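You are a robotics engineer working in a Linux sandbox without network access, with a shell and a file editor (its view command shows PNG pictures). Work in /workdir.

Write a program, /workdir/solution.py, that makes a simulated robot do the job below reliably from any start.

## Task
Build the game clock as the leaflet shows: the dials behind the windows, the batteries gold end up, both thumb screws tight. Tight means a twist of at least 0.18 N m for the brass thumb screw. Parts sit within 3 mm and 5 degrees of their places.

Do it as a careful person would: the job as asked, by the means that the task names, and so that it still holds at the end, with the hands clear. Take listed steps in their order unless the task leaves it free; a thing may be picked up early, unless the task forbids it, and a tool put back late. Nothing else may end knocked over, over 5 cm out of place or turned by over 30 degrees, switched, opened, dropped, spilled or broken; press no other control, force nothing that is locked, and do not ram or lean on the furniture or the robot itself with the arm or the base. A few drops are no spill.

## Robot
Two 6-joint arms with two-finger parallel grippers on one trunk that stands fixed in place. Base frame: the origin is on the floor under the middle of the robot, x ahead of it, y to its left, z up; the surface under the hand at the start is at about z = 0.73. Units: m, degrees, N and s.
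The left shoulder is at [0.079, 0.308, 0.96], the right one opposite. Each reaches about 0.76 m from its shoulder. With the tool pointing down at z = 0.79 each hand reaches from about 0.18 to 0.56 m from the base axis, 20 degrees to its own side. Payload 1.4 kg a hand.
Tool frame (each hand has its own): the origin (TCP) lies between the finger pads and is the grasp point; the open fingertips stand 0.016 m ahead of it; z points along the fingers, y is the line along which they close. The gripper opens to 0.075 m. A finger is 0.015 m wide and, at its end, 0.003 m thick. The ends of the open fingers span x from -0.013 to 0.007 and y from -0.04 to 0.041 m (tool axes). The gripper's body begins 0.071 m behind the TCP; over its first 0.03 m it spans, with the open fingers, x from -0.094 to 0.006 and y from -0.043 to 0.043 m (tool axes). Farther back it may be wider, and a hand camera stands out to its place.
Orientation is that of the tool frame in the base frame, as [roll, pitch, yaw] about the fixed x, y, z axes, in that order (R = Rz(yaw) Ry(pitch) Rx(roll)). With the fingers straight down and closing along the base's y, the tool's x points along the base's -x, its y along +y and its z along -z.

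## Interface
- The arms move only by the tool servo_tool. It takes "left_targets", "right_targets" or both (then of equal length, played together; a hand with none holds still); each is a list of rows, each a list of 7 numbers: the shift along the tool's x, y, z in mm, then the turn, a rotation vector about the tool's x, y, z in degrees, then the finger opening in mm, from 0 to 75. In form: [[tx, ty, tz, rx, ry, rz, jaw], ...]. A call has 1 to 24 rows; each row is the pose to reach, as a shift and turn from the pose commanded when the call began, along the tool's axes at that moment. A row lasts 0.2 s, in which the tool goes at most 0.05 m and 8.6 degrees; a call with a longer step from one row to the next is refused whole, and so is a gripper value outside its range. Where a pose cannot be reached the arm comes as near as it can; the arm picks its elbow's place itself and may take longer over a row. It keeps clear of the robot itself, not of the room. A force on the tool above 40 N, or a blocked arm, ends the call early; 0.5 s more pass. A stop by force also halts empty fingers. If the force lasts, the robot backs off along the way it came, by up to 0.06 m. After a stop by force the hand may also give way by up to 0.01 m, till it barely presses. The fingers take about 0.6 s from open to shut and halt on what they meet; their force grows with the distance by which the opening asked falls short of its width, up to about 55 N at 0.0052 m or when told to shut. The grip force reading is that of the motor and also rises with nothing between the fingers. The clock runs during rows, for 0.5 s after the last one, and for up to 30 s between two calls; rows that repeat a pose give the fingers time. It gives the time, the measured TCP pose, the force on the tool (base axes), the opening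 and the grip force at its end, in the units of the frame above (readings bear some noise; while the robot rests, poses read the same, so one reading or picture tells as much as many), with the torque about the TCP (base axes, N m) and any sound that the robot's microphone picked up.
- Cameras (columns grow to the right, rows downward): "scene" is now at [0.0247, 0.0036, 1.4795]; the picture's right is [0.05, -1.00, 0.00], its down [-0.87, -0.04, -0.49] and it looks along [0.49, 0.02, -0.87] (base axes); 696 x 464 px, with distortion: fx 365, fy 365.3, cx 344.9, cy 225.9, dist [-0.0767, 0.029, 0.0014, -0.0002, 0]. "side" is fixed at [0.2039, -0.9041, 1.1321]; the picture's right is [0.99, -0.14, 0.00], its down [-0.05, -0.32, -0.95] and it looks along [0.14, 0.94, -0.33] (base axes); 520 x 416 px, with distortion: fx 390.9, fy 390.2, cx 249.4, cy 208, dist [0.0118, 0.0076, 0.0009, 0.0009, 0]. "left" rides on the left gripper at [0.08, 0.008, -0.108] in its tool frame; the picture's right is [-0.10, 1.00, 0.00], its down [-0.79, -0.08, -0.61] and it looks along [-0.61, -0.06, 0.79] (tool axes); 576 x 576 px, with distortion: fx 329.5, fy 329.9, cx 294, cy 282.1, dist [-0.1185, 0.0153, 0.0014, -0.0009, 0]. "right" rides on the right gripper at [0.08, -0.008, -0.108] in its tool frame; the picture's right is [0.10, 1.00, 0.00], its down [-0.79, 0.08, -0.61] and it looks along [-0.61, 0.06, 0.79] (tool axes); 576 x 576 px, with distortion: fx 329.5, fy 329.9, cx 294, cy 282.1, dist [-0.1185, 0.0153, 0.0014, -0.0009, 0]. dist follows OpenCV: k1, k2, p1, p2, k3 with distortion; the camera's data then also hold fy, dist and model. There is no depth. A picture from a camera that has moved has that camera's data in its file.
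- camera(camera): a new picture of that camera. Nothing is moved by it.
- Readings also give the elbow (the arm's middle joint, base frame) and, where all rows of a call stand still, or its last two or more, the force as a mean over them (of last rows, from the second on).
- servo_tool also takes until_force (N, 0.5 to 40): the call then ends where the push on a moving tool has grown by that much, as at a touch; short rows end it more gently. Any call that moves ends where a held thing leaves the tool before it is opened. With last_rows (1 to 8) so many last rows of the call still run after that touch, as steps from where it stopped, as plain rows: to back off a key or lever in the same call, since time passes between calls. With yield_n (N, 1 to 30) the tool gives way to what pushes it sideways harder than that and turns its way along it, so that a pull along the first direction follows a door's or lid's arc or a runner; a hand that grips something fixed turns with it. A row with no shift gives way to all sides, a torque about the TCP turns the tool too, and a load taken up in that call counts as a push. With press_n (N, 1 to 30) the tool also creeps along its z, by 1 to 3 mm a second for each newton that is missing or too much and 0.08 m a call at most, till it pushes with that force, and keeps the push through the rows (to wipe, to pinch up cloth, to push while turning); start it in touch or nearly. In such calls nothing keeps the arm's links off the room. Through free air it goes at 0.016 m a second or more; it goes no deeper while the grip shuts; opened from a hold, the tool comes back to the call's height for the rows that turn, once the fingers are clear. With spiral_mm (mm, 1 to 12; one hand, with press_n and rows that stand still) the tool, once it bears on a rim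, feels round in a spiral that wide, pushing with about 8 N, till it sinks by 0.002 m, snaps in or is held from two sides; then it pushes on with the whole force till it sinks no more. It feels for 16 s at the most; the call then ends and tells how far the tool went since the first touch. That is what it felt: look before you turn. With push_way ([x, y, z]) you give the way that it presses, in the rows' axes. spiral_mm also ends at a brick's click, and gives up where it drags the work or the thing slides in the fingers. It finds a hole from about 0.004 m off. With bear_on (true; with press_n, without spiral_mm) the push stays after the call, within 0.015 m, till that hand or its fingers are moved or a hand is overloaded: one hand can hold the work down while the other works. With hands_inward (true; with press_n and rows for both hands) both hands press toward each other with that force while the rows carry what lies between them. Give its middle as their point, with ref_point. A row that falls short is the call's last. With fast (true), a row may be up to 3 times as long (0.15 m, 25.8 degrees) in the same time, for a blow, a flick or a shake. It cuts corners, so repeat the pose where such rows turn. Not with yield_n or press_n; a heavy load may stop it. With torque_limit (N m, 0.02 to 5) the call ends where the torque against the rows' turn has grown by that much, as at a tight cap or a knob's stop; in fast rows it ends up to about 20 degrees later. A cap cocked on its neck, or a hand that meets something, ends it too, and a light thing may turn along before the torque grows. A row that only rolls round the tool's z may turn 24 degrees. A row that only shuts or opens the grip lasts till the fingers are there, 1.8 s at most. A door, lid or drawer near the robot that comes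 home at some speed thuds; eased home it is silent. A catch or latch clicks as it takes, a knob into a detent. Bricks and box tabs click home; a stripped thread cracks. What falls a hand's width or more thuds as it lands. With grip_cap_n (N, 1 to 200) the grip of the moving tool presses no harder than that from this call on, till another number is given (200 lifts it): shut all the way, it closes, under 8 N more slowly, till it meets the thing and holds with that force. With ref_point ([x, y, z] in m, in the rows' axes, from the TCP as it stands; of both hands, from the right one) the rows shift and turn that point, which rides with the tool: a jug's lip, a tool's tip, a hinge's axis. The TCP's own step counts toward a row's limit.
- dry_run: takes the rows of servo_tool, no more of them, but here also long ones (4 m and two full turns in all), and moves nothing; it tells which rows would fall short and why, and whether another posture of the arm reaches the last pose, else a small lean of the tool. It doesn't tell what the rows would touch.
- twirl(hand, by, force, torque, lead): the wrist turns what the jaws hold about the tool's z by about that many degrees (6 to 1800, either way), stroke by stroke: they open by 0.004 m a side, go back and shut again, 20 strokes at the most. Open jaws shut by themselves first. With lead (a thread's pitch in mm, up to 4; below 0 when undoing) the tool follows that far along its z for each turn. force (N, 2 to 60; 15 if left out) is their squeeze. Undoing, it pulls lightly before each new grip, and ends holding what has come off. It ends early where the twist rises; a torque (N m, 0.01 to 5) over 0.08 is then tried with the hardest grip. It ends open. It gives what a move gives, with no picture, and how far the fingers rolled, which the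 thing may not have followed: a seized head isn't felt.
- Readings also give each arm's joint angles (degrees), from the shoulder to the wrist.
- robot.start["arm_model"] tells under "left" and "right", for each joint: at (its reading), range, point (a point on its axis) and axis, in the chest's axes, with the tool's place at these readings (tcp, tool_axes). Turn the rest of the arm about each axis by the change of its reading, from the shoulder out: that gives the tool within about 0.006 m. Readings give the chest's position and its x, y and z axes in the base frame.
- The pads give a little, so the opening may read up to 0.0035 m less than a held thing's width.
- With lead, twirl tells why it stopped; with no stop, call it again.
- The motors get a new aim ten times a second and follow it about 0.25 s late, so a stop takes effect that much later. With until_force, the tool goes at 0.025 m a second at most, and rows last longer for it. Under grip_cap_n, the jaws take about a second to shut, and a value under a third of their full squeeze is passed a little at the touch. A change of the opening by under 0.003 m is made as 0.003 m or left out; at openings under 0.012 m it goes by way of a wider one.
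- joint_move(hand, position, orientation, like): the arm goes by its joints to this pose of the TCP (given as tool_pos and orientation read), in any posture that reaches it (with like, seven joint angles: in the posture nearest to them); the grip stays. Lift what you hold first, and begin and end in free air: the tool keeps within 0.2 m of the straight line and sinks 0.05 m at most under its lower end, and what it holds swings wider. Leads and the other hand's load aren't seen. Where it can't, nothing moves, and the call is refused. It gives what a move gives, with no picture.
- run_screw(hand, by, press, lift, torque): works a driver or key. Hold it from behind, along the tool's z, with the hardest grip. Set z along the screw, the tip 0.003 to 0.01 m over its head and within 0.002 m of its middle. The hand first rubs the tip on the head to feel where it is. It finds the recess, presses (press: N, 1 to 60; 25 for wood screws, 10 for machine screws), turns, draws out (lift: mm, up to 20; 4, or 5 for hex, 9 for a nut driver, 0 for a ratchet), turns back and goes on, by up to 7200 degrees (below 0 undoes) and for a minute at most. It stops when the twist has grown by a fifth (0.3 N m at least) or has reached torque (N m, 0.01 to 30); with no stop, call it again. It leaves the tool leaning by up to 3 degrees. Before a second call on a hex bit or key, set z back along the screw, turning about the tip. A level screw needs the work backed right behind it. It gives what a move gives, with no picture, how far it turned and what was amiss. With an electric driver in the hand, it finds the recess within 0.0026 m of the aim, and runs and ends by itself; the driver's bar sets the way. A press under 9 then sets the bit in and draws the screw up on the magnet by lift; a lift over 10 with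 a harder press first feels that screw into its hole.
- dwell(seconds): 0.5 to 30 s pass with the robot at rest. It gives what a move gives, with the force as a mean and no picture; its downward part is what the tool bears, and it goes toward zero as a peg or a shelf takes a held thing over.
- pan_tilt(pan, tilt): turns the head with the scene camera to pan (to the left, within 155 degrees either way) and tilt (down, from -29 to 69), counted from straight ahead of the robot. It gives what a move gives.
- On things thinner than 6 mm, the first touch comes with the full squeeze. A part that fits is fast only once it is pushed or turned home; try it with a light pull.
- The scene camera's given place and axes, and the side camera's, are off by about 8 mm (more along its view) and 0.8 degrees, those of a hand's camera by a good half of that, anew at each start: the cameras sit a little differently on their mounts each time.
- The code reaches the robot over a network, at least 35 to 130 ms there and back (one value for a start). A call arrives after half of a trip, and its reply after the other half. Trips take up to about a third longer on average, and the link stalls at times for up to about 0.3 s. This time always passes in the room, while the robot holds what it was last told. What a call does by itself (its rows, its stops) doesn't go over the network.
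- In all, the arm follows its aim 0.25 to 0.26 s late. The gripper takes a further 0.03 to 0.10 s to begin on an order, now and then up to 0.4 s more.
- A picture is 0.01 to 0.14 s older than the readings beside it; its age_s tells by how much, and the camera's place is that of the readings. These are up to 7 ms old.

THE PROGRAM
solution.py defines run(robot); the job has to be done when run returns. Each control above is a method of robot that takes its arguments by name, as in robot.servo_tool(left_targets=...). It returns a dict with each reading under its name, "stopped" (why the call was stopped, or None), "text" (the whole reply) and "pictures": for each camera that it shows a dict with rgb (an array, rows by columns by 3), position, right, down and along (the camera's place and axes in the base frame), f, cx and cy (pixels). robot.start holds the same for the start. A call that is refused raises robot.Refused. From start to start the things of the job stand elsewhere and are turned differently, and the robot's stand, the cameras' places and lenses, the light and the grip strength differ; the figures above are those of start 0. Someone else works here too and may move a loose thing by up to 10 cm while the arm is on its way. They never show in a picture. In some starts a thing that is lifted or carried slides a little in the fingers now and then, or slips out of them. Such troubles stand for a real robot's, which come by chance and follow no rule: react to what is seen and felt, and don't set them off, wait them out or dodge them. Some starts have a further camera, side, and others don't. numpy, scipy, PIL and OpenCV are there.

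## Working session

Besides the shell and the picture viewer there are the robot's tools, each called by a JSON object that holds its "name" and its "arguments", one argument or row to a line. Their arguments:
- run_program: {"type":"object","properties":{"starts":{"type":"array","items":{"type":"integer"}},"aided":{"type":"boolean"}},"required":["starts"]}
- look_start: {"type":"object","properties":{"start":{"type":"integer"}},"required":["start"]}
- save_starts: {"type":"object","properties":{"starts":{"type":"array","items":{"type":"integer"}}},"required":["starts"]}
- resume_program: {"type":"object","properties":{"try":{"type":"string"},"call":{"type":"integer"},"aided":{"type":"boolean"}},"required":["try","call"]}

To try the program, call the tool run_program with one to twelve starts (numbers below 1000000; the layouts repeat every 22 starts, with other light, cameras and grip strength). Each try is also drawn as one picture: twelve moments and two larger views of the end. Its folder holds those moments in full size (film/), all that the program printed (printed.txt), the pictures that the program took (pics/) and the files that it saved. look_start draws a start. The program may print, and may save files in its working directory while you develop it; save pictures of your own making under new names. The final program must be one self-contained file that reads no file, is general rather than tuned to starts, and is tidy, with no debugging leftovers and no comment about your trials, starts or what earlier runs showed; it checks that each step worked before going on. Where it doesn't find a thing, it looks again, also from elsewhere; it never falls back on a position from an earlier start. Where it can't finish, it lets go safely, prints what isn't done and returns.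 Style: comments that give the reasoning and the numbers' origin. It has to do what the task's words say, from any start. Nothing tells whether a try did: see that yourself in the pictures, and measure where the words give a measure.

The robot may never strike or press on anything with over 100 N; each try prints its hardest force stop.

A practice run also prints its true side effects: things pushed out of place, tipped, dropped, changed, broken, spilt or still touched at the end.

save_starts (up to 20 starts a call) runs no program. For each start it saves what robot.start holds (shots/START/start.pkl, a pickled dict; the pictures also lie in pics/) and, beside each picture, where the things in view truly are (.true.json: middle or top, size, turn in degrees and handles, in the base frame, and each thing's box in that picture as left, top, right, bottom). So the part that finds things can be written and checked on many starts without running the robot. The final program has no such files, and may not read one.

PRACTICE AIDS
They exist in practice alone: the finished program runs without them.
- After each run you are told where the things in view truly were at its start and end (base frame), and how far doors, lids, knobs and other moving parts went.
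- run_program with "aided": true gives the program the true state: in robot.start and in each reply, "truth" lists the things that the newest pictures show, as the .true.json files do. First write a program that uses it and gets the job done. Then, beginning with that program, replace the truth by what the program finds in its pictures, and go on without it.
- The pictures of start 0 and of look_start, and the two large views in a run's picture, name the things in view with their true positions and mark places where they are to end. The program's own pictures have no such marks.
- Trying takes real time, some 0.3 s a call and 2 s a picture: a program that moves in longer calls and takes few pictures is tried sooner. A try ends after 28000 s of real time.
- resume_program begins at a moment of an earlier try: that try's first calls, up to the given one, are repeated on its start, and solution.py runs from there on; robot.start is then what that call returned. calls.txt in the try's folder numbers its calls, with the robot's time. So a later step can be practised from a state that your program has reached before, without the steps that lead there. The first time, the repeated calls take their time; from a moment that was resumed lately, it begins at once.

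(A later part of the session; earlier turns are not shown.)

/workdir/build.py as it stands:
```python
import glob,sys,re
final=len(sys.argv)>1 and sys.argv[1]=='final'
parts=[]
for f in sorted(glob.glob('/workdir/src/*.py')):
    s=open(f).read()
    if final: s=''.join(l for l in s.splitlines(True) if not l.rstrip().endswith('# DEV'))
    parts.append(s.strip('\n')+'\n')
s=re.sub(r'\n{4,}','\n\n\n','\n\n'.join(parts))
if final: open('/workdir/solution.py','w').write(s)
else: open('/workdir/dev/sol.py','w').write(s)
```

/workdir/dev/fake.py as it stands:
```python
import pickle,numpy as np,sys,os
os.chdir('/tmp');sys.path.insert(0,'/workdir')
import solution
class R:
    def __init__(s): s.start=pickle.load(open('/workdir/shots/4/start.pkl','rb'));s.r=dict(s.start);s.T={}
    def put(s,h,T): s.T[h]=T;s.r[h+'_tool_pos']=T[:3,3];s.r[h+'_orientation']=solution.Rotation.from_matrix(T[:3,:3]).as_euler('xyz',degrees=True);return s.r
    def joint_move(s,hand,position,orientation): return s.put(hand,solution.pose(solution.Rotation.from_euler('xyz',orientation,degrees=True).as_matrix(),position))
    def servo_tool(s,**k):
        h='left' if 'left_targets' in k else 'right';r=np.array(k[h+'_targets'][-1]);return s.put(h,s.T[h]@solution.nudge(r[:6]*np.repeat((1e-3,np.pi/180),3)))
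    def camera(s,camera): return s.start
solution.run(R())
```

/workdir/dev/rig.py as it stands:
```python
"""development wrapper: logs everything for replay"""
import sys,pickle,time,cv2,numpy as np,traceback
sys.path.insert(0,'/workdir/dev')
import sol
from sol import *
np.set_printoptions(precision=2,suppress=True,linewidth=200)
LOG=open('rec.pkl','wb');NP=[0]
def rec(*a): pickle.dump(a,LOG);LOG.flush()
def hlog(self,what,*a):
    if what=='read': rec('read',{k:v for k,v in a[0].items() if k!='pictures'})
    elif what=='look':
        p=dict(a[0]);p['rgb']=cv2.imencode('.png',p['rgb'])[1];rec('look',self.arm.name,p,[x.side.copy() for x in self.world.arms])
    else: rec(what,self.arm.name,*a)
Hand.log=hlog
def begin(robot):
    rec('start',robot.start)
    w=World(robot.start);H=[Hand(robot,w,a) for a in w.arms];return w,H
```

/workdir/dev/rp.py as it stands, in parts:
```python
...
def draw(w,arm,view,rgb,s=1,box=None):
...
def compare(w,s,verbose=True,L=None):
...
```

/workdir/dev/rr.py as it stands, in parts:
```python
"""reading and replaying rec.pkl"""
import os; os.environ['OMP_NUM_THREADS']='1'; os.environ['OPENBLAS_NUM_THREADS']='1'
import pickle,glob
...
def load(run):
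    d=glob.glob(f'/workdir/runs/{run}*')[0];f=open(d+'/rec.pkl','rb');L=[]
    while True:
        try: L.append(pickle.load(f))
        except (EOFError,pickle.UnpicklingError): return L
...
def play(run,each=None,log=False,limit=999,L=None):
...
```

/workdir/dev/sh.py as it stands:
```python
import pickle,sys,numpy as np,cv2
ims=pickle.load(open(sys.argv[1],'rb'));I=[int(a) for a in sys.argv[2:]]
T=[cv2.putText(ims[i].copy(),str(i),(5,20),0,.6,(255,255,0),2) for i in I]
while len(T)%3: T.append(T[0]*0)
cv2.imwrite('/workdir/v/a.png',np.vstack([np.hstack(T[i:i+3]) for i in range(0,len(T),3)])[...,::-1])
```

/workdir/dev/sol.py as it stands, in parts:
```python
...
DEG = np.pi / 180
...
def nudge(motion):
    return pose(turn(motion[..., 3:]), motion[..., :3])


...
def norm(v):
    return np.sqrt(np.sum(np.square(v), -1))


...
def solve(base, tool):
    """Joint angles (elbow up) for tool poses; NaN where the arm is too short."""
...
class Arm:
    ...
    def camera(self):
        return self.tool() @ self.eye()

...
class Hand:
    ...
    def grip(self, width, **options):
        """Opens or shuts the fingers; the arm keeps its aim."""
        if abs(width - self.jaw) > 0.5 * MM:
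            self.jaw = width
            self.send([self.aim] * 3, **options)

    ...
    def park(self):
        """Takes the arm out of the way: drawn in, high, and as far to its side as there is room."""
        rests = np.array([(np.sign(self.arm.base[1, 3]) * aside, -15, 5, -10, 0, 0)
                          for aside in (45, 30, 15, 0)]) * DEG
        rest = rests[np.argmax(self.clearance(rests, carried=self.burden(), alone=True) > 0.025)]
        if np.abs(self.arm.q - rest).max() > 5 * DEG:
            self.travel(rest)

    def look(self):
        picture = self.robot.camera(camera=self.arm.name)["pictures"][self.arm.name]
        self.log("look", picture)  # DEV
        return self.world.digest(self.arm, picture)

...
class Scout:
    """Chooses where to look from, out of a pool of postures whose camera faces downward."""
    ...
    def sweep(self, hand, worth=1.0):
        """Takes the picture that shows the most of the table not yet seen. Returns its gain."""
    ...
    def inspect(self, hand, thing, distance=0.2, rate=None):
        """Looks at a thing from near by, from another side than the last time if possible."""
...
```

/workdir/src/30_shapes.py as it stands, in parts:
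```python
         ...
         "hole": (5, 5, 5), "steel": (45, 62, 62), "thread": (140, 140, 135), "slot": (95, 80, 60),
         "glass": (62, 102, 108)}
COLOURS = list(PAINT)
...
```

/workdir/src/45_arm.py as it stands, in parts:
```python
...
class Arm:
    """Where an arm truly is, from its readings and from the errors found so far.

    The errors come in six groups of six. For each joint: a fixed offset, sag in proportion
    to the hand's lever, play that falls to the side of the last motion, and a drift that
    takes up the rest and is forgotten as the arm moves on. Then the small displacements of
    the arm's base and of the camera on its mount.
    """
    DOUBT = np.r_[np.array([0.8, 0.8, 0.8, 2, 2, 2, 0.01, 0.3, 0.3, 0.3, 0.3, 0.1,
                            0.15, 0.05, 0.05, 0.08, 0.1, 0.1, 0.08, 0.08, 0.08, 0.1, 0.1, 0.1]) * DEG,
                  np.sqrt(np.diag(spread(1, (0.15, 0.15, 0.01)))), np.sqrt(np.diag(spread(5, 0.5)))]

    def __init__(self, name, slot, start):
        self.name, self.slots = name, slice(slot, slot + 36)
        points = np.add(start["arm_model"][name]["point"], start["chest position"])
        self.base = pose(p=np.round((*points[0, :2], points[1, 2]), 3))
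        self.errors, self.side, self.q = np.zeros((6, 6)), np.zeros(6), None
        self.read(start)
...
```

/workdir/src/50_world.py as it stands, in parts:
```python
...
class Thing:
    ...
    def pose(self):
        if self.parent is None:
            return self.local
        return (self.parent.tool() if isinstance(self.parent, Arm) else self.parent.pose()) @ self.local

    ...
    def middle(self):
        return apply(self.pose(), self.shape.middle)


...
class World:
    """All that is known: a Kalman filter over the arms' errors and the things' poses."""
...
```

View /workdir/v/a.png

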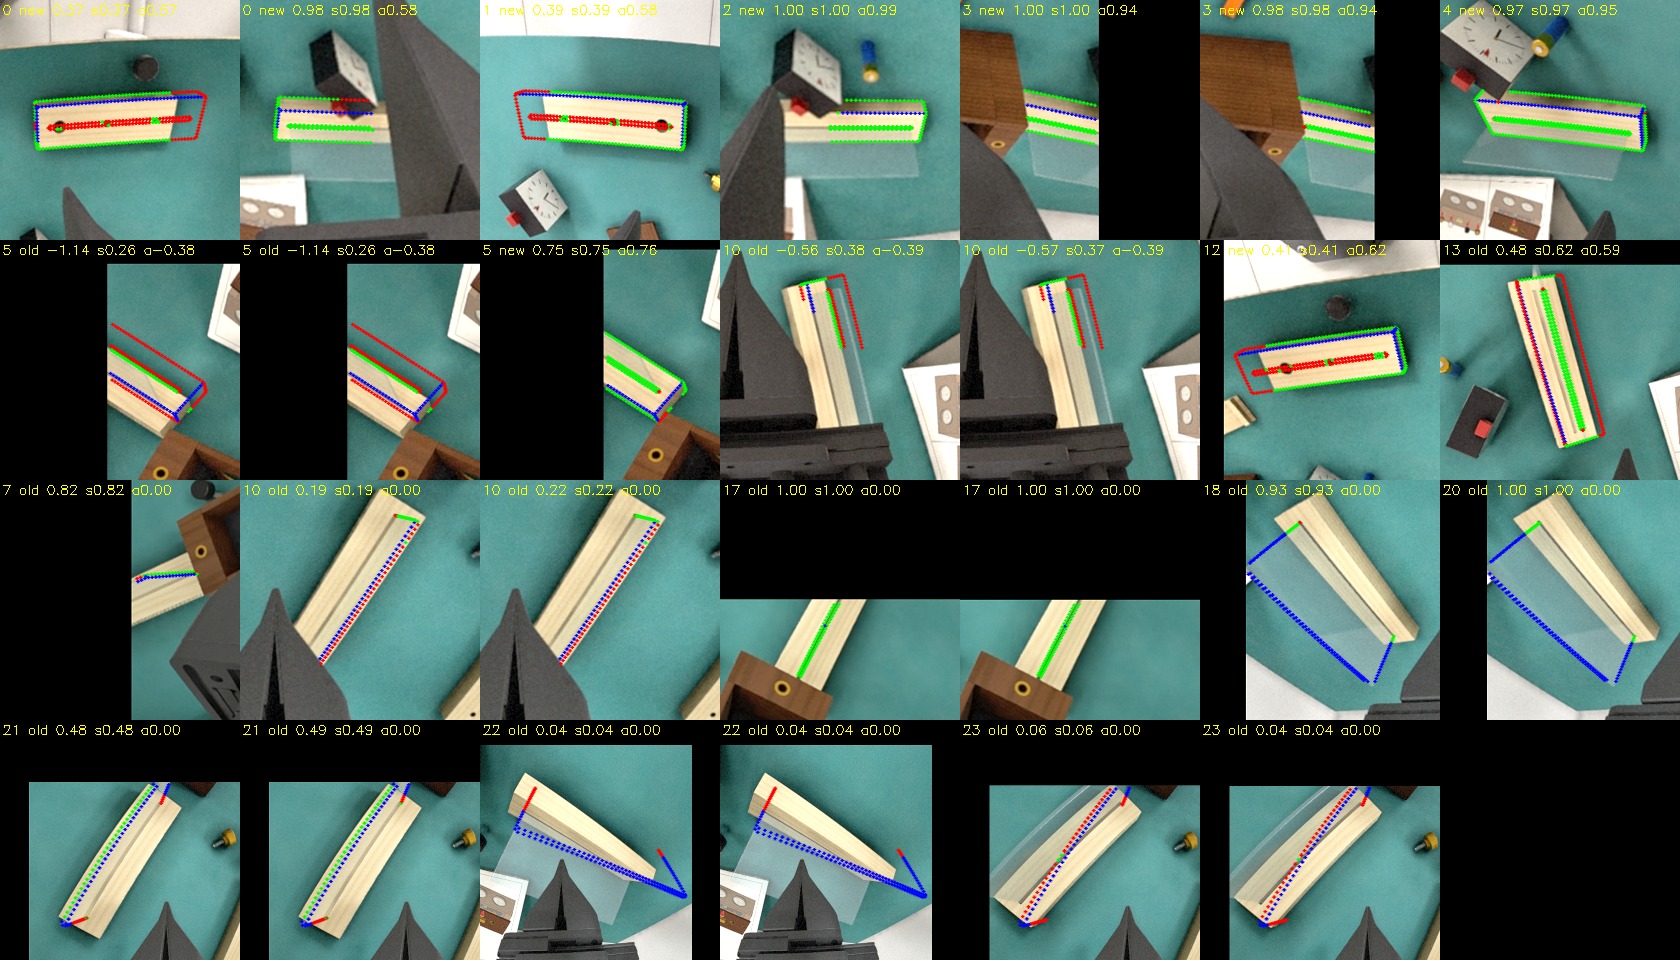

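```bash
cd /workdir/dev; sed -i 's/"glass": (62, 102, 108)/"glass": (120, 135, 140)/' ../src/30_shapes.py; (cd ..; python build.py); cat > /tmp/g.py <<'E'
import sys; sys.path.insert(0,'/workdir/dev')
from rr import *
ims=[];s=int(sys.argv[1].split('start')[1])
def each(w,a,v,p):
    ims.append(draw(w,a,v,p['rgb'])[:420]);print(w.pictures-1,a.name,a.q/DEG,a.side,a.errors[0]/DEG,[t.kind for t in w.things if t.seen==w.pictures],[b for b in compare(w,s,False) if 'MISS' not in b])
w=play(sys.argv[1],each,False,int(sys.argv[2]))
pickle.dump(ims,open(f'/tmp/ims.pkl','wb'))
E
python /tmp/g.py 014_start7 14 | tail -11; python sh.py /tmp/ims.pkl 4 5 10 11 12 13
```

```text
3 left [-58.31  34.   -19.04 -38.05   4.    56.05] [-1.  1. -1. -1. -1.  1.] [-0.09  0.54  0.7   0.94 -0.71 -0.54] ['rocker rest', 'battery', 'screw', 'top', 'holder', 'movement', 'rocker', 'white plunger', 'case'] []
4 left [  9.34  30.69 -16.69 -34.22  -9.16  -5.52] [ 1. -1.  1.  1. -1. -1.] [-0.37  0.39  0.55  1.61 -0.54 -0.07] ['movement', 'battery', 'pane holder'] []
5 left [ -56.74   49.42  -23.91  -63.19   42.94 -103.45] [-1.  1. -1. -1.  1. -1.] [-0.37  0.39  0.55  1.61 -0.54 -0.07] [] []
6 right [-34.13  25.73 -22.92 -14.34   6.31  24.89] [-1.  1. -1. -1.  1.  1.] [-0.13 -0.24  0.22  1.84 -1.98  0.33] ['screw', 'top', 'holder', 'movement', 'white plunger'] []
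7 right [ 21.53   2.26  34.96 -37.82 -40.84  83.23] [ 1. -1.  1. -1. -1.  1.] [-0.65 -0.95  0.74  1.8  -1.63  0.58] ['top', 'holder', 'movement', 'white plunger'] []
8 right [ 18.53  22.47  -9.93 -15.24 -39.31  70.79] [-1.  1. -1.  1.  1. -1.] [-0.68 -0.84  0.62  1.78 -1.49  0.59] ['top', 'holder', 'movement', 'white plunger'] []
9 right [ 70.65  45.11 -49.49 -19.27 -13.44  60.29] [ 1.  1. -1. -1.  1. -1.] [-0.38 -0.56  0.23  1.88 -1.52  0.31] ['holder', 'rocker rest', 'movement', 'screw', 'battery'] []
10 left [-23.53  30.28  10.48 -55.32  48.61 -84.22] [-1.  1.  1. -1.  1. -1.] [-0.62  0.39  0.81  1.41 -0.52 -0.18] [] []
11 left [-52.82  52.59 -53.61 -23.9   21.45 -91.66] [-1.  1. -1.  1. -1. -1.] [-0.67  0.58  0.75  1.14 -0.42 -0.16] ['rocker rest', 'screw', 'top', 'rocker', 'white plunger', 'case'] ['battery [ 3.7 -1.1 -0. ] yaw 0.0 tilt 0.1 b3', 'black plunger [ 3.8  1.1 -0. ] yaw 0.0 tilt 0.0 b2', 'case [-6.5 -1.4  1. ] yaw 0.2 tilt 0.0 b1', 'holder [ 3.8 -0.4  0.3] yaw 0.2 tilt 0.1 b4', 'movement [ 3.7  1.6 -0.1] yaw 0.2 tilt 0.0 b4', 'movement [ 4.8  0.1 -0.1] yaw -0.0 tilt 0.1 b4', 'pane [3.9 2.2 0. ] yaw 0.2 tilt -1.0 b0', 'rocker rest [-7.2 -1.9  0. ] yaw 0.8 tilt 0.0 b4', 'rocker [-5.9 -2.   1.5] yaw -0.1 tilt -13.5 b4', 'screw [-6.6 -2.9 -0.5] yaw 0.0 tilt 3.0 b4', 'pane holder [3.9 2.2 0.1] yaw 0.2 tilt 0.0 b1', 'top [-3.6  0.1 -0.5] yaw 0.3 tilt 0.0 b4', 'white plunger [-6.1  0.7 -0. ] yaw 0.0 tilt 0.0 b4']
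12 left [ 17.72   1.13  11.83  -9.55   9.85 -15.47] [ 1. -1.  1.  1. -1.  1.] [-0.42  0.54  0.78  1.05 -0.82 -0.34] ['holder', 'movement', 'black plunger', 'battery'] ['battery [ 3.9 -1.1 -0. ] yaw 0.0 tilt 0.1 b3', 'case [-5.5 -1.6  1. ] yaw -0.1 tilt 0.0 b1', 'holder [ 4.1 -0.5  0.3] yaw 0.2 tilt 0.1 b4', 'movement [ 3.5  1.6 -0.2] yaw 0.2 tilt 0.1 b4', 'movement [ 5.2  0.1 -0.1] yaw 0.1 tilt 0.1 b4', 'pane [3.9 2.  0. ] yaw 0.3 tilt -1.0 b0', 'rocker rest [-6.2 -1.6  0. ] yaw 0.5 tilt 0.0 b4', 'rocker [-5.2 -1.8  1.9] yaw -0.4 tilt -13.3 b4', 'screw [-6.  -2.1 -0.5] yaw 0.0 tilt 2.7 b4', 'pane holder [3.9 1.9 0.1] yaw 0.3 tilt 0.0 b1', 'top [-4.8 -0.8 -0.5] yaw 0.3 tilt 0.0 b4', 'white plunger [-6.4  0.1 -0. ] yaw 0.0 tilt 0.0 b4']
13 left [-34.62  59.86 -54.92 -25.55  26.72 -73.36] [-1.  1. -1. -1.  1. -1.] [-0.1   0.63  0.95  0.67 -1.06 -0.36] ['rocker rest', 'movement', 'battery', 'pane holder'] ['rocker [1.1 0.8 1.2] yaw -0.7 tilt -13.5 b4']
```

View /workdir/v/a.png

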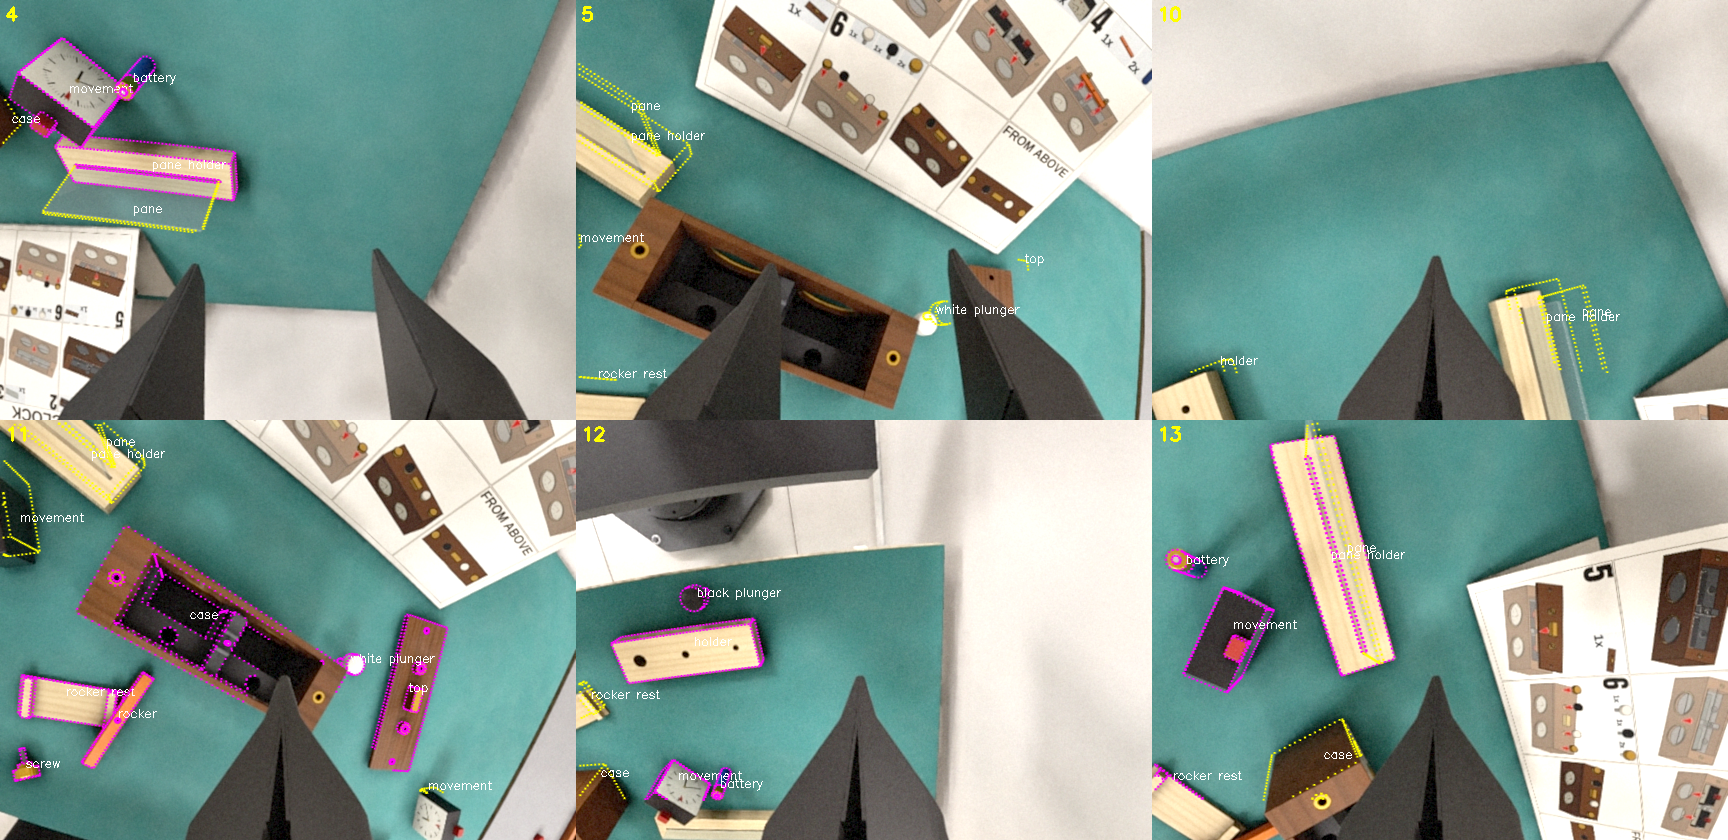

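```bash
cd /workdir; sed -i 's/0.01, 0.3, 0.3, 0.3, 0.3, 0.1,/0.01, 0.5, 0.5, 2, 3, 3,/; s/0.08, 0.08, 0.08, 0.1, 0.1, 0.1\]/0.2, 0.2, 0.2, 0.3, 0.3, 0.3]/' src/45_arm.py; python build.py; cat > solution.py <<'E'
import os; os.environ['OMP_NUM_THREADS']='1'; os.environ['OPENBLAS_NUM_THREADS']='1'
import sys; sys.path.insert(0,'/workdir/dev')
from rig import *
def run(robot):
    t0=time.time()
    w,H=begin(robot); sc=Scout(w,H)
    for h in H: h.grip(0); h.look()
    for k in range(4):
        h=H[k%2]; H[1-k%2].park()
        for i in range(6):
            g=sc.sweep(h); print('%.0f'%g,end=' ')
    for h in H:
        H[1-H.index(h)].park()
        for t in list(w.things):
            if norm(h.arm.base[:2,3]-t.middle()[:2])<.6:
              for i in range(2):
                if t in w.things:
                    try: sc.inspect(h,t,.2)
                    except Trouble as e: print(e)
    print('t %.0f cpu %.0f sim %.0f'%(time.time()-t0,time.process_time(),h.reply['time_s']))
E
python dev/fake.py | tail -1
```

```text
202 174 140 127 122 103 120 115 84 68 63 76 110 98 58 60 62 42 48 39 34 31 29 23 t 30 cpu 37 sim 0
```

{"name": "run_program", "arguments": {
  "starts": [7,12,20]
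}}

```text
start 7: the program crashed; ended at 177 s after 75 calls; force stops 0; side effects: none; picture: runs/015_start7/film.png
truly, at the start (base frame, m): wooden clock case middle [0.502, -0.073, 0.782], turned 88.0 degrees; clear dial pane middle [0.601, 0.165, 0.778], turned -100.0 degrees; clock movement middle [0.502, 0.143, 0.768], turned -144.0 degrees; blue battery middle [0.5, 0.205, 0.755], turned 158.0 degrees; black clock plunger middle [0.249, 0.252, 0.75], turned 102.0 degrees; clock movement middle [0.417, -0.492, 0.768], turned -155.0 degrees; blue battery middle [0.325, -0.211, 0.755], turned -165.0 degrees; white clock plunger middle [0.553, -0.225, 0.75], turned -8.0 degrees; orange rocker bar middle [0.38, -0.021, 0.744], turned -8.0 degrees; wooden clock top middle [0.558, -0.342, 0.745], turned 17.0 degrees; brass thumb screw middle [0.296, 0.046, 0.739], turned 63.0 degrees; brass thumb screw middle [0.372, -0.261, 0.739], turned -131.0 degrees; small parts holder middle [0.31, -0.38, 0.741], turned -90.0 degrees; rocker rest middle [0.374, 0.028, 0.736], turned -75.0 degrees; small parts holder middle [0.31, 0.22, 0.741], turned -90.0 degrees; pane holder middle [0.601, 0.165, 0.74], turned -100.0 degrees
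truly, at the end (base frame, m): wooden clock case middle [0.502, -0.073, 0.782], turned 88.0 degrees; clear dial pane middle [0.601, 0.165, 0.778], turned -100.0 degrees; clock movement middle [0.502, 0.143, 0.768], turned -144.0 degrees; blue battery middle [0.5, 0.205, 0.755], turned 158.0 degrees; black clock plunger middle [0.249, 0.252, 0.75], turned 102.0 degrees; clock movement middle [0.417, -0.492, 0.768], turned -155.0 degrees; blue battery middle [0.325, -0.211, 0.755], turned -165.0 degrees; white clock plunger middle [0.553, -0.225, 0.75], turned -8.0 degrees; orange rocker bar middle [0.38, -0.021, 0.744], turned -8.0 degrees; wooden clock top middle [0.558, -0.342, 0.745], turned 17.0 degrees; brass thumb screw middle [0.296, 0.046, 0.739], turned 63.0 degrees; brass thumb screw middle [0.372, -0.261, 0.739], turned -131.0 degrees; small parts holder middle [0.31, -0.38, 0.741], turned -90.0 degrees; rocker rest middle [0.374, 0.028, 0.736], turned -75.0 degrees; small parts holder middle [0.31, 0.22, 0.741], turned -90.0 degrees
176 151 135 100 91 77 78 52 41 38 38 31 38 25 26 21 14 12 22 18 11 8 8 6 Traceback (most recent call last):
  File "<frozen runpy>", line 203, in _run_module_as_main
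  File "<frozen runpy>", line 88, in _run_code
  File "solution.py", line 18, in run
    try: sc.inspect(h,t,.2)
         ~~~~~~~~~~^^^^^^^^
  File "/workdir/dev/sol.py", line 1520, in inspect
    if self.go(hand, q[order], scores, 0.03) is None:
       ~~~~~~~^^^^^^^^^^^^^^^^^^^^^^^^^^^^^^
  File "/workdir/dev/sol.py", line 1481, in go
    hand.travel(q[i])
    ~~~~~~~~~~~^^^^^^
  File "/workdir/dev/sol.py", line 1407, in travel
    self.sync()
    ~~~~~~~~~^^
  File "/workdir/dev/sol.py", line 1290, in sync
    self.take(self.robot.joint_move(hand=self.arm.name, position=T[:3, 3].tolist(),
              ~~~~~~~~~~~~~~~~~~~~~^^^^^^^^^^^^^^^^^^^^^^^^^^^^^^^^^^^^^^^^^^^^^^^^
                                    orientation=angles.tolist()))
                                    ^^^^^^^^^^^^^^^^^^^^^^^^^^^^
    return self._answer()
           ~~~~~~~~~~~~^^
Refused: it found no way there; nothing moved

start 12: the program ran to its end; ended at 321 s after 145 calls; force stops 0; side effects: none; picture: runs/015_start12/film.png
truly, at the start (base frame, m): wooden clock case middle [0.609, 0.195, 0.782], turned 85.0 degrees; clear dial pane middle [0.558, 0.42, 0.778], turned -102.0 degrees; clock movement middle [0.461, 0.462, 0.768], turned 163.0 degrees; blue battery middle [0.376, 0.568, 0.755], turned 8.0 degrees; black clock plunger middle [0.47, 0.306, 0.75], turned -110.0 degrees; clock movement middle [0.497, 0.127, 0.768], turned -82.0 degrees; blue battery middle [0.443, 0.218, 0.755], turned 111.0 degrees; white clock plunger middle [0.451, -0.11, 0.75], turned -82.0 degrees; orange rocker bar middle [0.415, -0.019, 0.734], turned 140.0 degrees; wooden clock top middle [0.536, -0.176, 0.745], turned 80.0 degrees; brass thumb screw middle [0.532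, 0.27, 0.739], turned -21.0 degrees; brass thumb screw middle [0.596, 0.02, 0.739], turned 89.0 degrees; rocker rest middle [0.345, 0.12, 0.736], turned -90.0 degrees; small parts holder middle [0.31, 0.42, 0.741], turned -90.0 degrees; small parts holder middle [0.31, -0.18, 0.741], turned -90.0 degrees; pane holder middle [0.559, 0.42, 0.74], turned -102.0 degrees
truly, at the end (base frame, m): wooden clock case middle [0.609, 0.195, 0.782], turned 85.0 degrees; clear dial pane middle [0.558, 0.42, 0.778], turned -102.0 degrees; clock movement middle [0.461, 0.462, 0.768], turned 163.0 degrees; blue battery middle [0.376, 0.568, 0.755], turned 8.0 degrees; black clock plunger middle [0.47, 0.306, 0.75], turned -110.0 degrees; clock movement middle [0.497, 0.127, 0.768], turned -82.0 degrees; blue battery middle [0.443, 0.218, 0.755], turned 111.0 degrees; white clock plunger middle [0.451, -0.11, 0.75], turned -82.0 degrees; orange rocker bar middle [0.415, -0.019, 0.734], turned 140.0 degrees; wooden clock top middle [0.536, -0.176, 0.745], turned 80.0 degrees; brass thumb screw middle [0.532, 0.27, 0.739], turned -21.0 degrees; brass thumb screw middle [0.596, 0.02, 0.739], turned 89.0 degrees; small parts holder middle [0.31, -0.18, 0.741], turned -90.0 degrees; small parts holder middle [0.31, 0.42, 0.741], turned -90.0 degrees; rocker rest middle [0.345, 0.12, 0.736], turned -90.0 degrees
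166 129 131 96 93 68 92 59 53 42 40 34 33 31 27 22 23 18 18 13 15 10 8 9 t 238 cpu 42 sim 320

start 20: the program ran to its end; ended at 300 s after 132 calls; force stops 0; side effects: none; picture: runs/015_start20/film.png
truly, at the start (base frame, m): wooden clock case middle [0.597, -0.03, 0.782], turned 67.0 degrees; clear dial pane middle [0.581, 0.313, 0.778], turned -61.0 degrees; clock movement middle [0.503, 0.145, 0.768], turned -101.0 degrees; blue battery middle [0.376, 0.238, 0.755], turned 66.0 degrees; black clock plunger middle [0.671, 0.135, 0.75], turned -125.0 degrees; clock movement middle [0.482, -0.311, 0.768], turned 84.0 degrees; blue battery middle [0.556, -0.283, 0.755], turned 69.0 degrees; white clock plunger middle [0.394, -0.163, 0.75], turned 89.0 degrees; orange rocker bar middle [0.483, -0.119, 0.734], turned -96.0 degrees; wooden clock top middle [0.699, -0.276, 0.745], turned -164.0 degrees; brass thumb screw middle [0.581, 0.178, 0.739], turned 17.0 degrees; brass thumb screw middle [0.421, -0.097, 0.739], turned -66.0 degrees; small parts holder middle [0.41, -0.28, 0.741], turned -90.0 degrees; rocker rest middle [0.445, 0.02, 0.736], turned -90.0 degrees; small parts holder middle [0.412, 0.197, 0.741], turned -91.0 degrees; pane holder middle [0.582, 0.313, 0.74], turned -61.0 degrees
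truly, at the end (base frame, m): wooden clock case middle [0.597, -0.03, 0.782], turned 67.0 degrees; clear dial pane middle [0.581, 0.313, 0.778], turned -61.0 degrees; clock movement middle [0.503, 0.145, 0.768], turned -101.0 degrees; blue battery middle [0.376, 0.238, 0.755], turned 66.0 degrees; black clock plunger middle [0.671, 0.135, 0.75], turned -125.0 degrees; clock movement middle [0.482, -0.311, 0.768], turned 84.0 degrees; blue battery middle [0.556, -0.283, 0.755], turned 69.0 degrees; white clock plunger middle [0.394, -0.163, 0.75], turned 89.0 degrees; orange rocker bar middle [0.483, -0.119, 0.734], turned -96.0 degrees; wooden clock top middle [0.699, -0.276, 0.745], turned -164.0 degrees; brass thumb screw middle [0.581, 0.178, 0.739], turned 17.0 degrees; brass thumb screw middle [0.421, -0.097, 0.739], turned -66.0 degrees; rocker rest middle [0.445, 0.02, 0.736], turned -90.0 degrees; small parts holder middle [0.41, -0.28, 0.741], turned -90.0 degrees; small parts holder middle [0.412, 0.197, 0.741], turned -91.0 degrees; game clock leaflet middle [0.862, 0.037, 0.863], turned -80.0 degrees
195 206 106 78 58 59 58 41 37 27 29 19 31 20 15 13 12 12 12 9 7 6 5 5 t 217 cpu 39 sim 300
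```

```bash
cd /workdir/dev; cat > /tmp/a.py <<'E'
import sys; sys.path.insert(0,'/workdir/dev')
from rr import *
L=load('015_start7')
for x in L[-6:]:
    if x[0]=='read': r=x[1];print(r['time_s'],r['left_joint angles'],r['right_joint angles'],r['stopped'],r['text'][:300])
    if x[0]=='follow': print(x[1],x[2]/DEG,x[3]/DEG,x[5]/DEG)
E
python /tmp/a.py; tail -3 ../runs/015_start7/calls.txt | cut -c1-300
cat > cal.py <<'E'
"""collects all accepted sightings (camera-frame pose + information) for batch work"""
from rr import *
def collect(run):
    out=[];oa=World.accept
    def acc(w,arm,t,fit):
        cam=arm.camera();ok=oa(w,arm,t,fit)
        if ok and t.kind!='pane': out.append(dict(n=w.pictures,arm=arm.name,q=arm.q.copy(),side=arm.side.copy(),kind=t.kind,Tc=fit.cam,M=fit.matrix,pose=t.pose(),score=fit.score,share=fit.share))
        return ok
    ot=World.trial
    def tr(w,arm,*a):
        f=ot(w,arm,*a)
        if f: f.cam=inv(arm.camera())@f.pose@nudge(np.linalg.solve(f.matrix+np.diag([1e2]*3+[1]*3),f.vector-f.matrix@f.motion))
        return f
    World.accept,World.trial=acc,tr
    w=play(run);World.accept,World.trial=oa,ot;s=int(run.split('start')[1]);print(run,w.pictures,compare(w,s,False))
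    for a in w.arms: print(a.errors[:3].ravel()/DEG,a.errors[5]*np.r_[[1000]*3,[57.3]*3],a.gauged)
    pickle.dump((out,w.arms,[(t.kind,t.pose()) for t in w.things]),open(f'/tmp/cal_{run}.pkl','wb'))
if __name__=='__main__':
    for r in sys.argv[1:]: collect(r)
E
python cal.py 015_start7 015_start12 > /tmp/o1 & python cal.py 015_start20; wait; cat /tmp/o1
```

```text
171.7 [50.5, 48.6, 0.0, 61.5, 60.0, 84.8, -51.9] [-45.1, -15.5, 0.0, 95.1, 80.0, 90.0, -0.3] None time_s: 171.7
left_tool_pos: [0.3827, -0.0612, 0.8631]
left_orientation: [175.2, 10.2, 76.7]
left_contact_force: [-5.2, 7.1, -0.2]
left_ft_torque: [-0.07, -0.04, 0.06]
left_width: 0.0
left_grip_force: 42.1
left_joint angles: [50.5, 48.6, 0.0, 61.5, 60.0, 84.8, -51.9]
left_elbow: [0.1992, 0.1319, 1.1
173.9 [67.6, 55.7, 0.0, 47.3, 62.2, 85.5, -70.3] [-45.1, -15.5, 0.0, 95.1, 80.0, 90.0, -0.3] None time_s: 173.9
left_tool_pos: [0.2912, -0.1868, 0.8737]
left_orientation: [167.4, 9.1, 40.5]
left_contact_force: [-0.3, 1.4, 0.5]
left_ft_torque: [0.02, 0.01, 0.04]
left_width: 0.0
left_grip_force: 42.8
left_joint angles: [67.6, 55.7, 0.0, 47.3, 62.2, 85.5, -70.3]
left_elbow: [0.151, 0.08, 1.1092]
ri
left [-67.5   56.28 -44.02 -27.54  -4.85 -70.64] [-67.79  56.86 -43.85 -27.22  -4.34 -70.91] [-67.59  55.68 -42.74 -27.78  -4.53 -70.31]
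176.5 [76.0, 52.8, 0.0, 70.8, 38.4, 107.4, -81.8] [-45.1, -15.5, 0.0, 95.1, 80.0, 90.0, -0.3] None time_s: 176.5
left_tool_pos: [0.2771, -0.1913, 0.8232]
left_orientation: [159.2, -13.7, 27.6]
left_contact_force: [0.8, 1.1, 0.5]
left_ft_torque: [-0.09, 0.08, 0.02]
left_width: 0.0
left_grip_force: 42.4
left_joint angles: [76.0, 52.8, 0.0, 70.8, 38.4, 107.4, -81.8]
left_elbow: [0.1159, 0.0771, 1.11
left [-86.4   48.64   8.88 -79.51  45.01 -96.03] [-86.65  47.89   9.4  -80.19  45.41 -96.42] [-75.93  52.84 -19.33 -51.42  17.36 -81.75]
72 173.9 s servo_tool
73 174.0 s camera
74 176.5 s servo_tool
015_start20 56 []
[-0.92  0.58 -0.96 -2.09  0.03 -0.27  0.   -0.06  0.26  1.67  1.55 -0.18 -0.15 -0.03 -0.03 -0.04 -0.05 -0.01] [ 4.26 -0.47 -0.14 -0.15 -0.55  0.4 ] [0.0, 0.0]
[-0.19 -0.04  0.29 -0.36 -2.62  0.54  0.    0.21  0.35  0.64  2.61 -0.39 -0.14 -0.02  0.01 -0.   -0.01  0.01] [0.41 2.11 2.06 0.2  0.18 0.13] [0.0, 0.0]
015_start7 29 ['screw [ 0.6  0.4 -0.7] yaw 0.0 tilt 5.6 b4']
[-0.11 -0.27  0.11  1.38 -0.81 -0.57  0.    0.4   0.08  2.27  2.85 -0.05 -0.23 -0.01 -0.01  0.01 -0.05 -0.01] [ 3.53 -5.04  3.51  0.43  0.23 -0.22] [0.0, 0.0]
[ 0.24 -0.1   0.16  1.75 -1.65 -0.31  0.    0.29  0.05  2.49  1.19  0.03 -0.13 -0.    0.02  0.03 -0.07 -0.03] [-0.3  -0.24  3.4   0.29  0.13 -0.08] [0.0, 0.0]
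015_start12 62 ['screw [ 7.9 -6.9 -0.6] yaw 0.0 tilt 0.4 b4']
[ 1.23 -0.74  0.65 -0.12 -2.52  0.12  0.    0.47 -0.05  1.87  2.92  0.44 -0.14 -0.03  0.03 -0.    0.02 -0.07] [ 5.73  1.65  2.46  0.26  0.68 -0.23] [0.0, 0.0]
[ 0.33 -0.53  0.3  -1.07  0.27 -1.44  0.    0.32 -0.2   1.89  2.44  0.17 -0.15 -0.    0.02 -0.05 -0.04 -0.  ] [-2.78 -0.06  2.39 -0.01  0.55  0.23] [0.0, 0.0]
```

```bash
cd /workdir; ls; wc -l src/*.py dev/*.py; cat build.py; cat solution.py
```

```text
build.py
dev
pics
runs
shots
solution.py
src
start0
v
    23 src/00_head.py
    75 src/10_geometry.py
    56 src/20_kinematics.py
   127 src/30_shapes.py
    69 src/35_parts.py
   293 src/40_vision.py
   113 src/45_arm.py
   366 src/50_world.py
    52 src/55_ground.py
   232 src/60_motion.py
    97 src/65_looking.py
    19 dev/cal.py
     7 dev/ed.py
    87 dev/edge0.py
    11 dev/fake.py
    40 dev/fitdim.py
    37 dev/geo0.py
    17 dev/hyp.py
    27 dev/kin0.py
    20 dev/lay_all.py
    13 dev/layouts.py
    17 dev/rig.py
    60 dev/rp.py
    31 dev/rr.py
     5 dev/sh.py
     8 dev/sh2.py
    13 dev/sheet.py
  1523 dev/sol.py
    15 dev/t1.py
    15 dev/t10.py
    18 dev/t11.py
    16 dev/t12.py
     7 dev/t13.py
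    29 dev/t2.py
    19 dev/t20.py
     9 dev/t21.py
    14 dev/t22.py
    13 dev/t23.py
     4 dev/t24.py
    23 dev/t25.py
    14 dev/t3.py
    21 dev/t4.py
    34 dev/t5.py
    22 dev/t6.py
    19 dev/t7.py
    14 dev/t8.py
    25 dev/t9.py
    55 dev/x.py
  3824 total
import glob,sys,re
final=len(sys.argv)>1 and sys.argv[1]=='final'
parts=[]
for f in sorted(glob.glob('/workdir/src/*.py')):
    s=open(f).read()
    if final: s=''.join(l for l in s.splitlines(True) if not l.rstrip().endswith('# DEV'))
    parts.append(s.strip('\n')+'\n')
s=re.sub(r'\n{4,}','\n\n\n','\n\n'.join(parts))
if final: open('/workdir/solution.py','w').write(s)
else: open('/workdir/dev/sol.py','w').write(s)
import os; os.environ['OMP_NUM_THREADS']='1'; os.environ['OPENBLAS_NUM_THREADS']='1'
import sys; sys.path.insert(0,'/workdir/dev')
from rig import *
def run(robot):
    t0=time.time()
    w,H=begin(robot); sc=Scout(w,H)
    for h in H: h.grip(0); h.look()
    for k in range(4):
        h=H[k%2]; H[1-k%2].park()
        for i in range(6):
            g=sc.sweep(h); print('%.0f'%g,end=' ')
    for h in H:
        H[1-H.index(h)].park()
        for t in list(w.things):
            if norm(h.arm.base[:2,3]-t.middle()[:2])<.6:
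              for i in range(2):
                if t in w.things:
                    try: sc.inspect(h,t,.2)
                    except Trouble as e: print(e)
    print('t %.0f cpu %.0f sim %.0f'%(time.time()-t0,time.process_time(),h.reply['time_s']))
```

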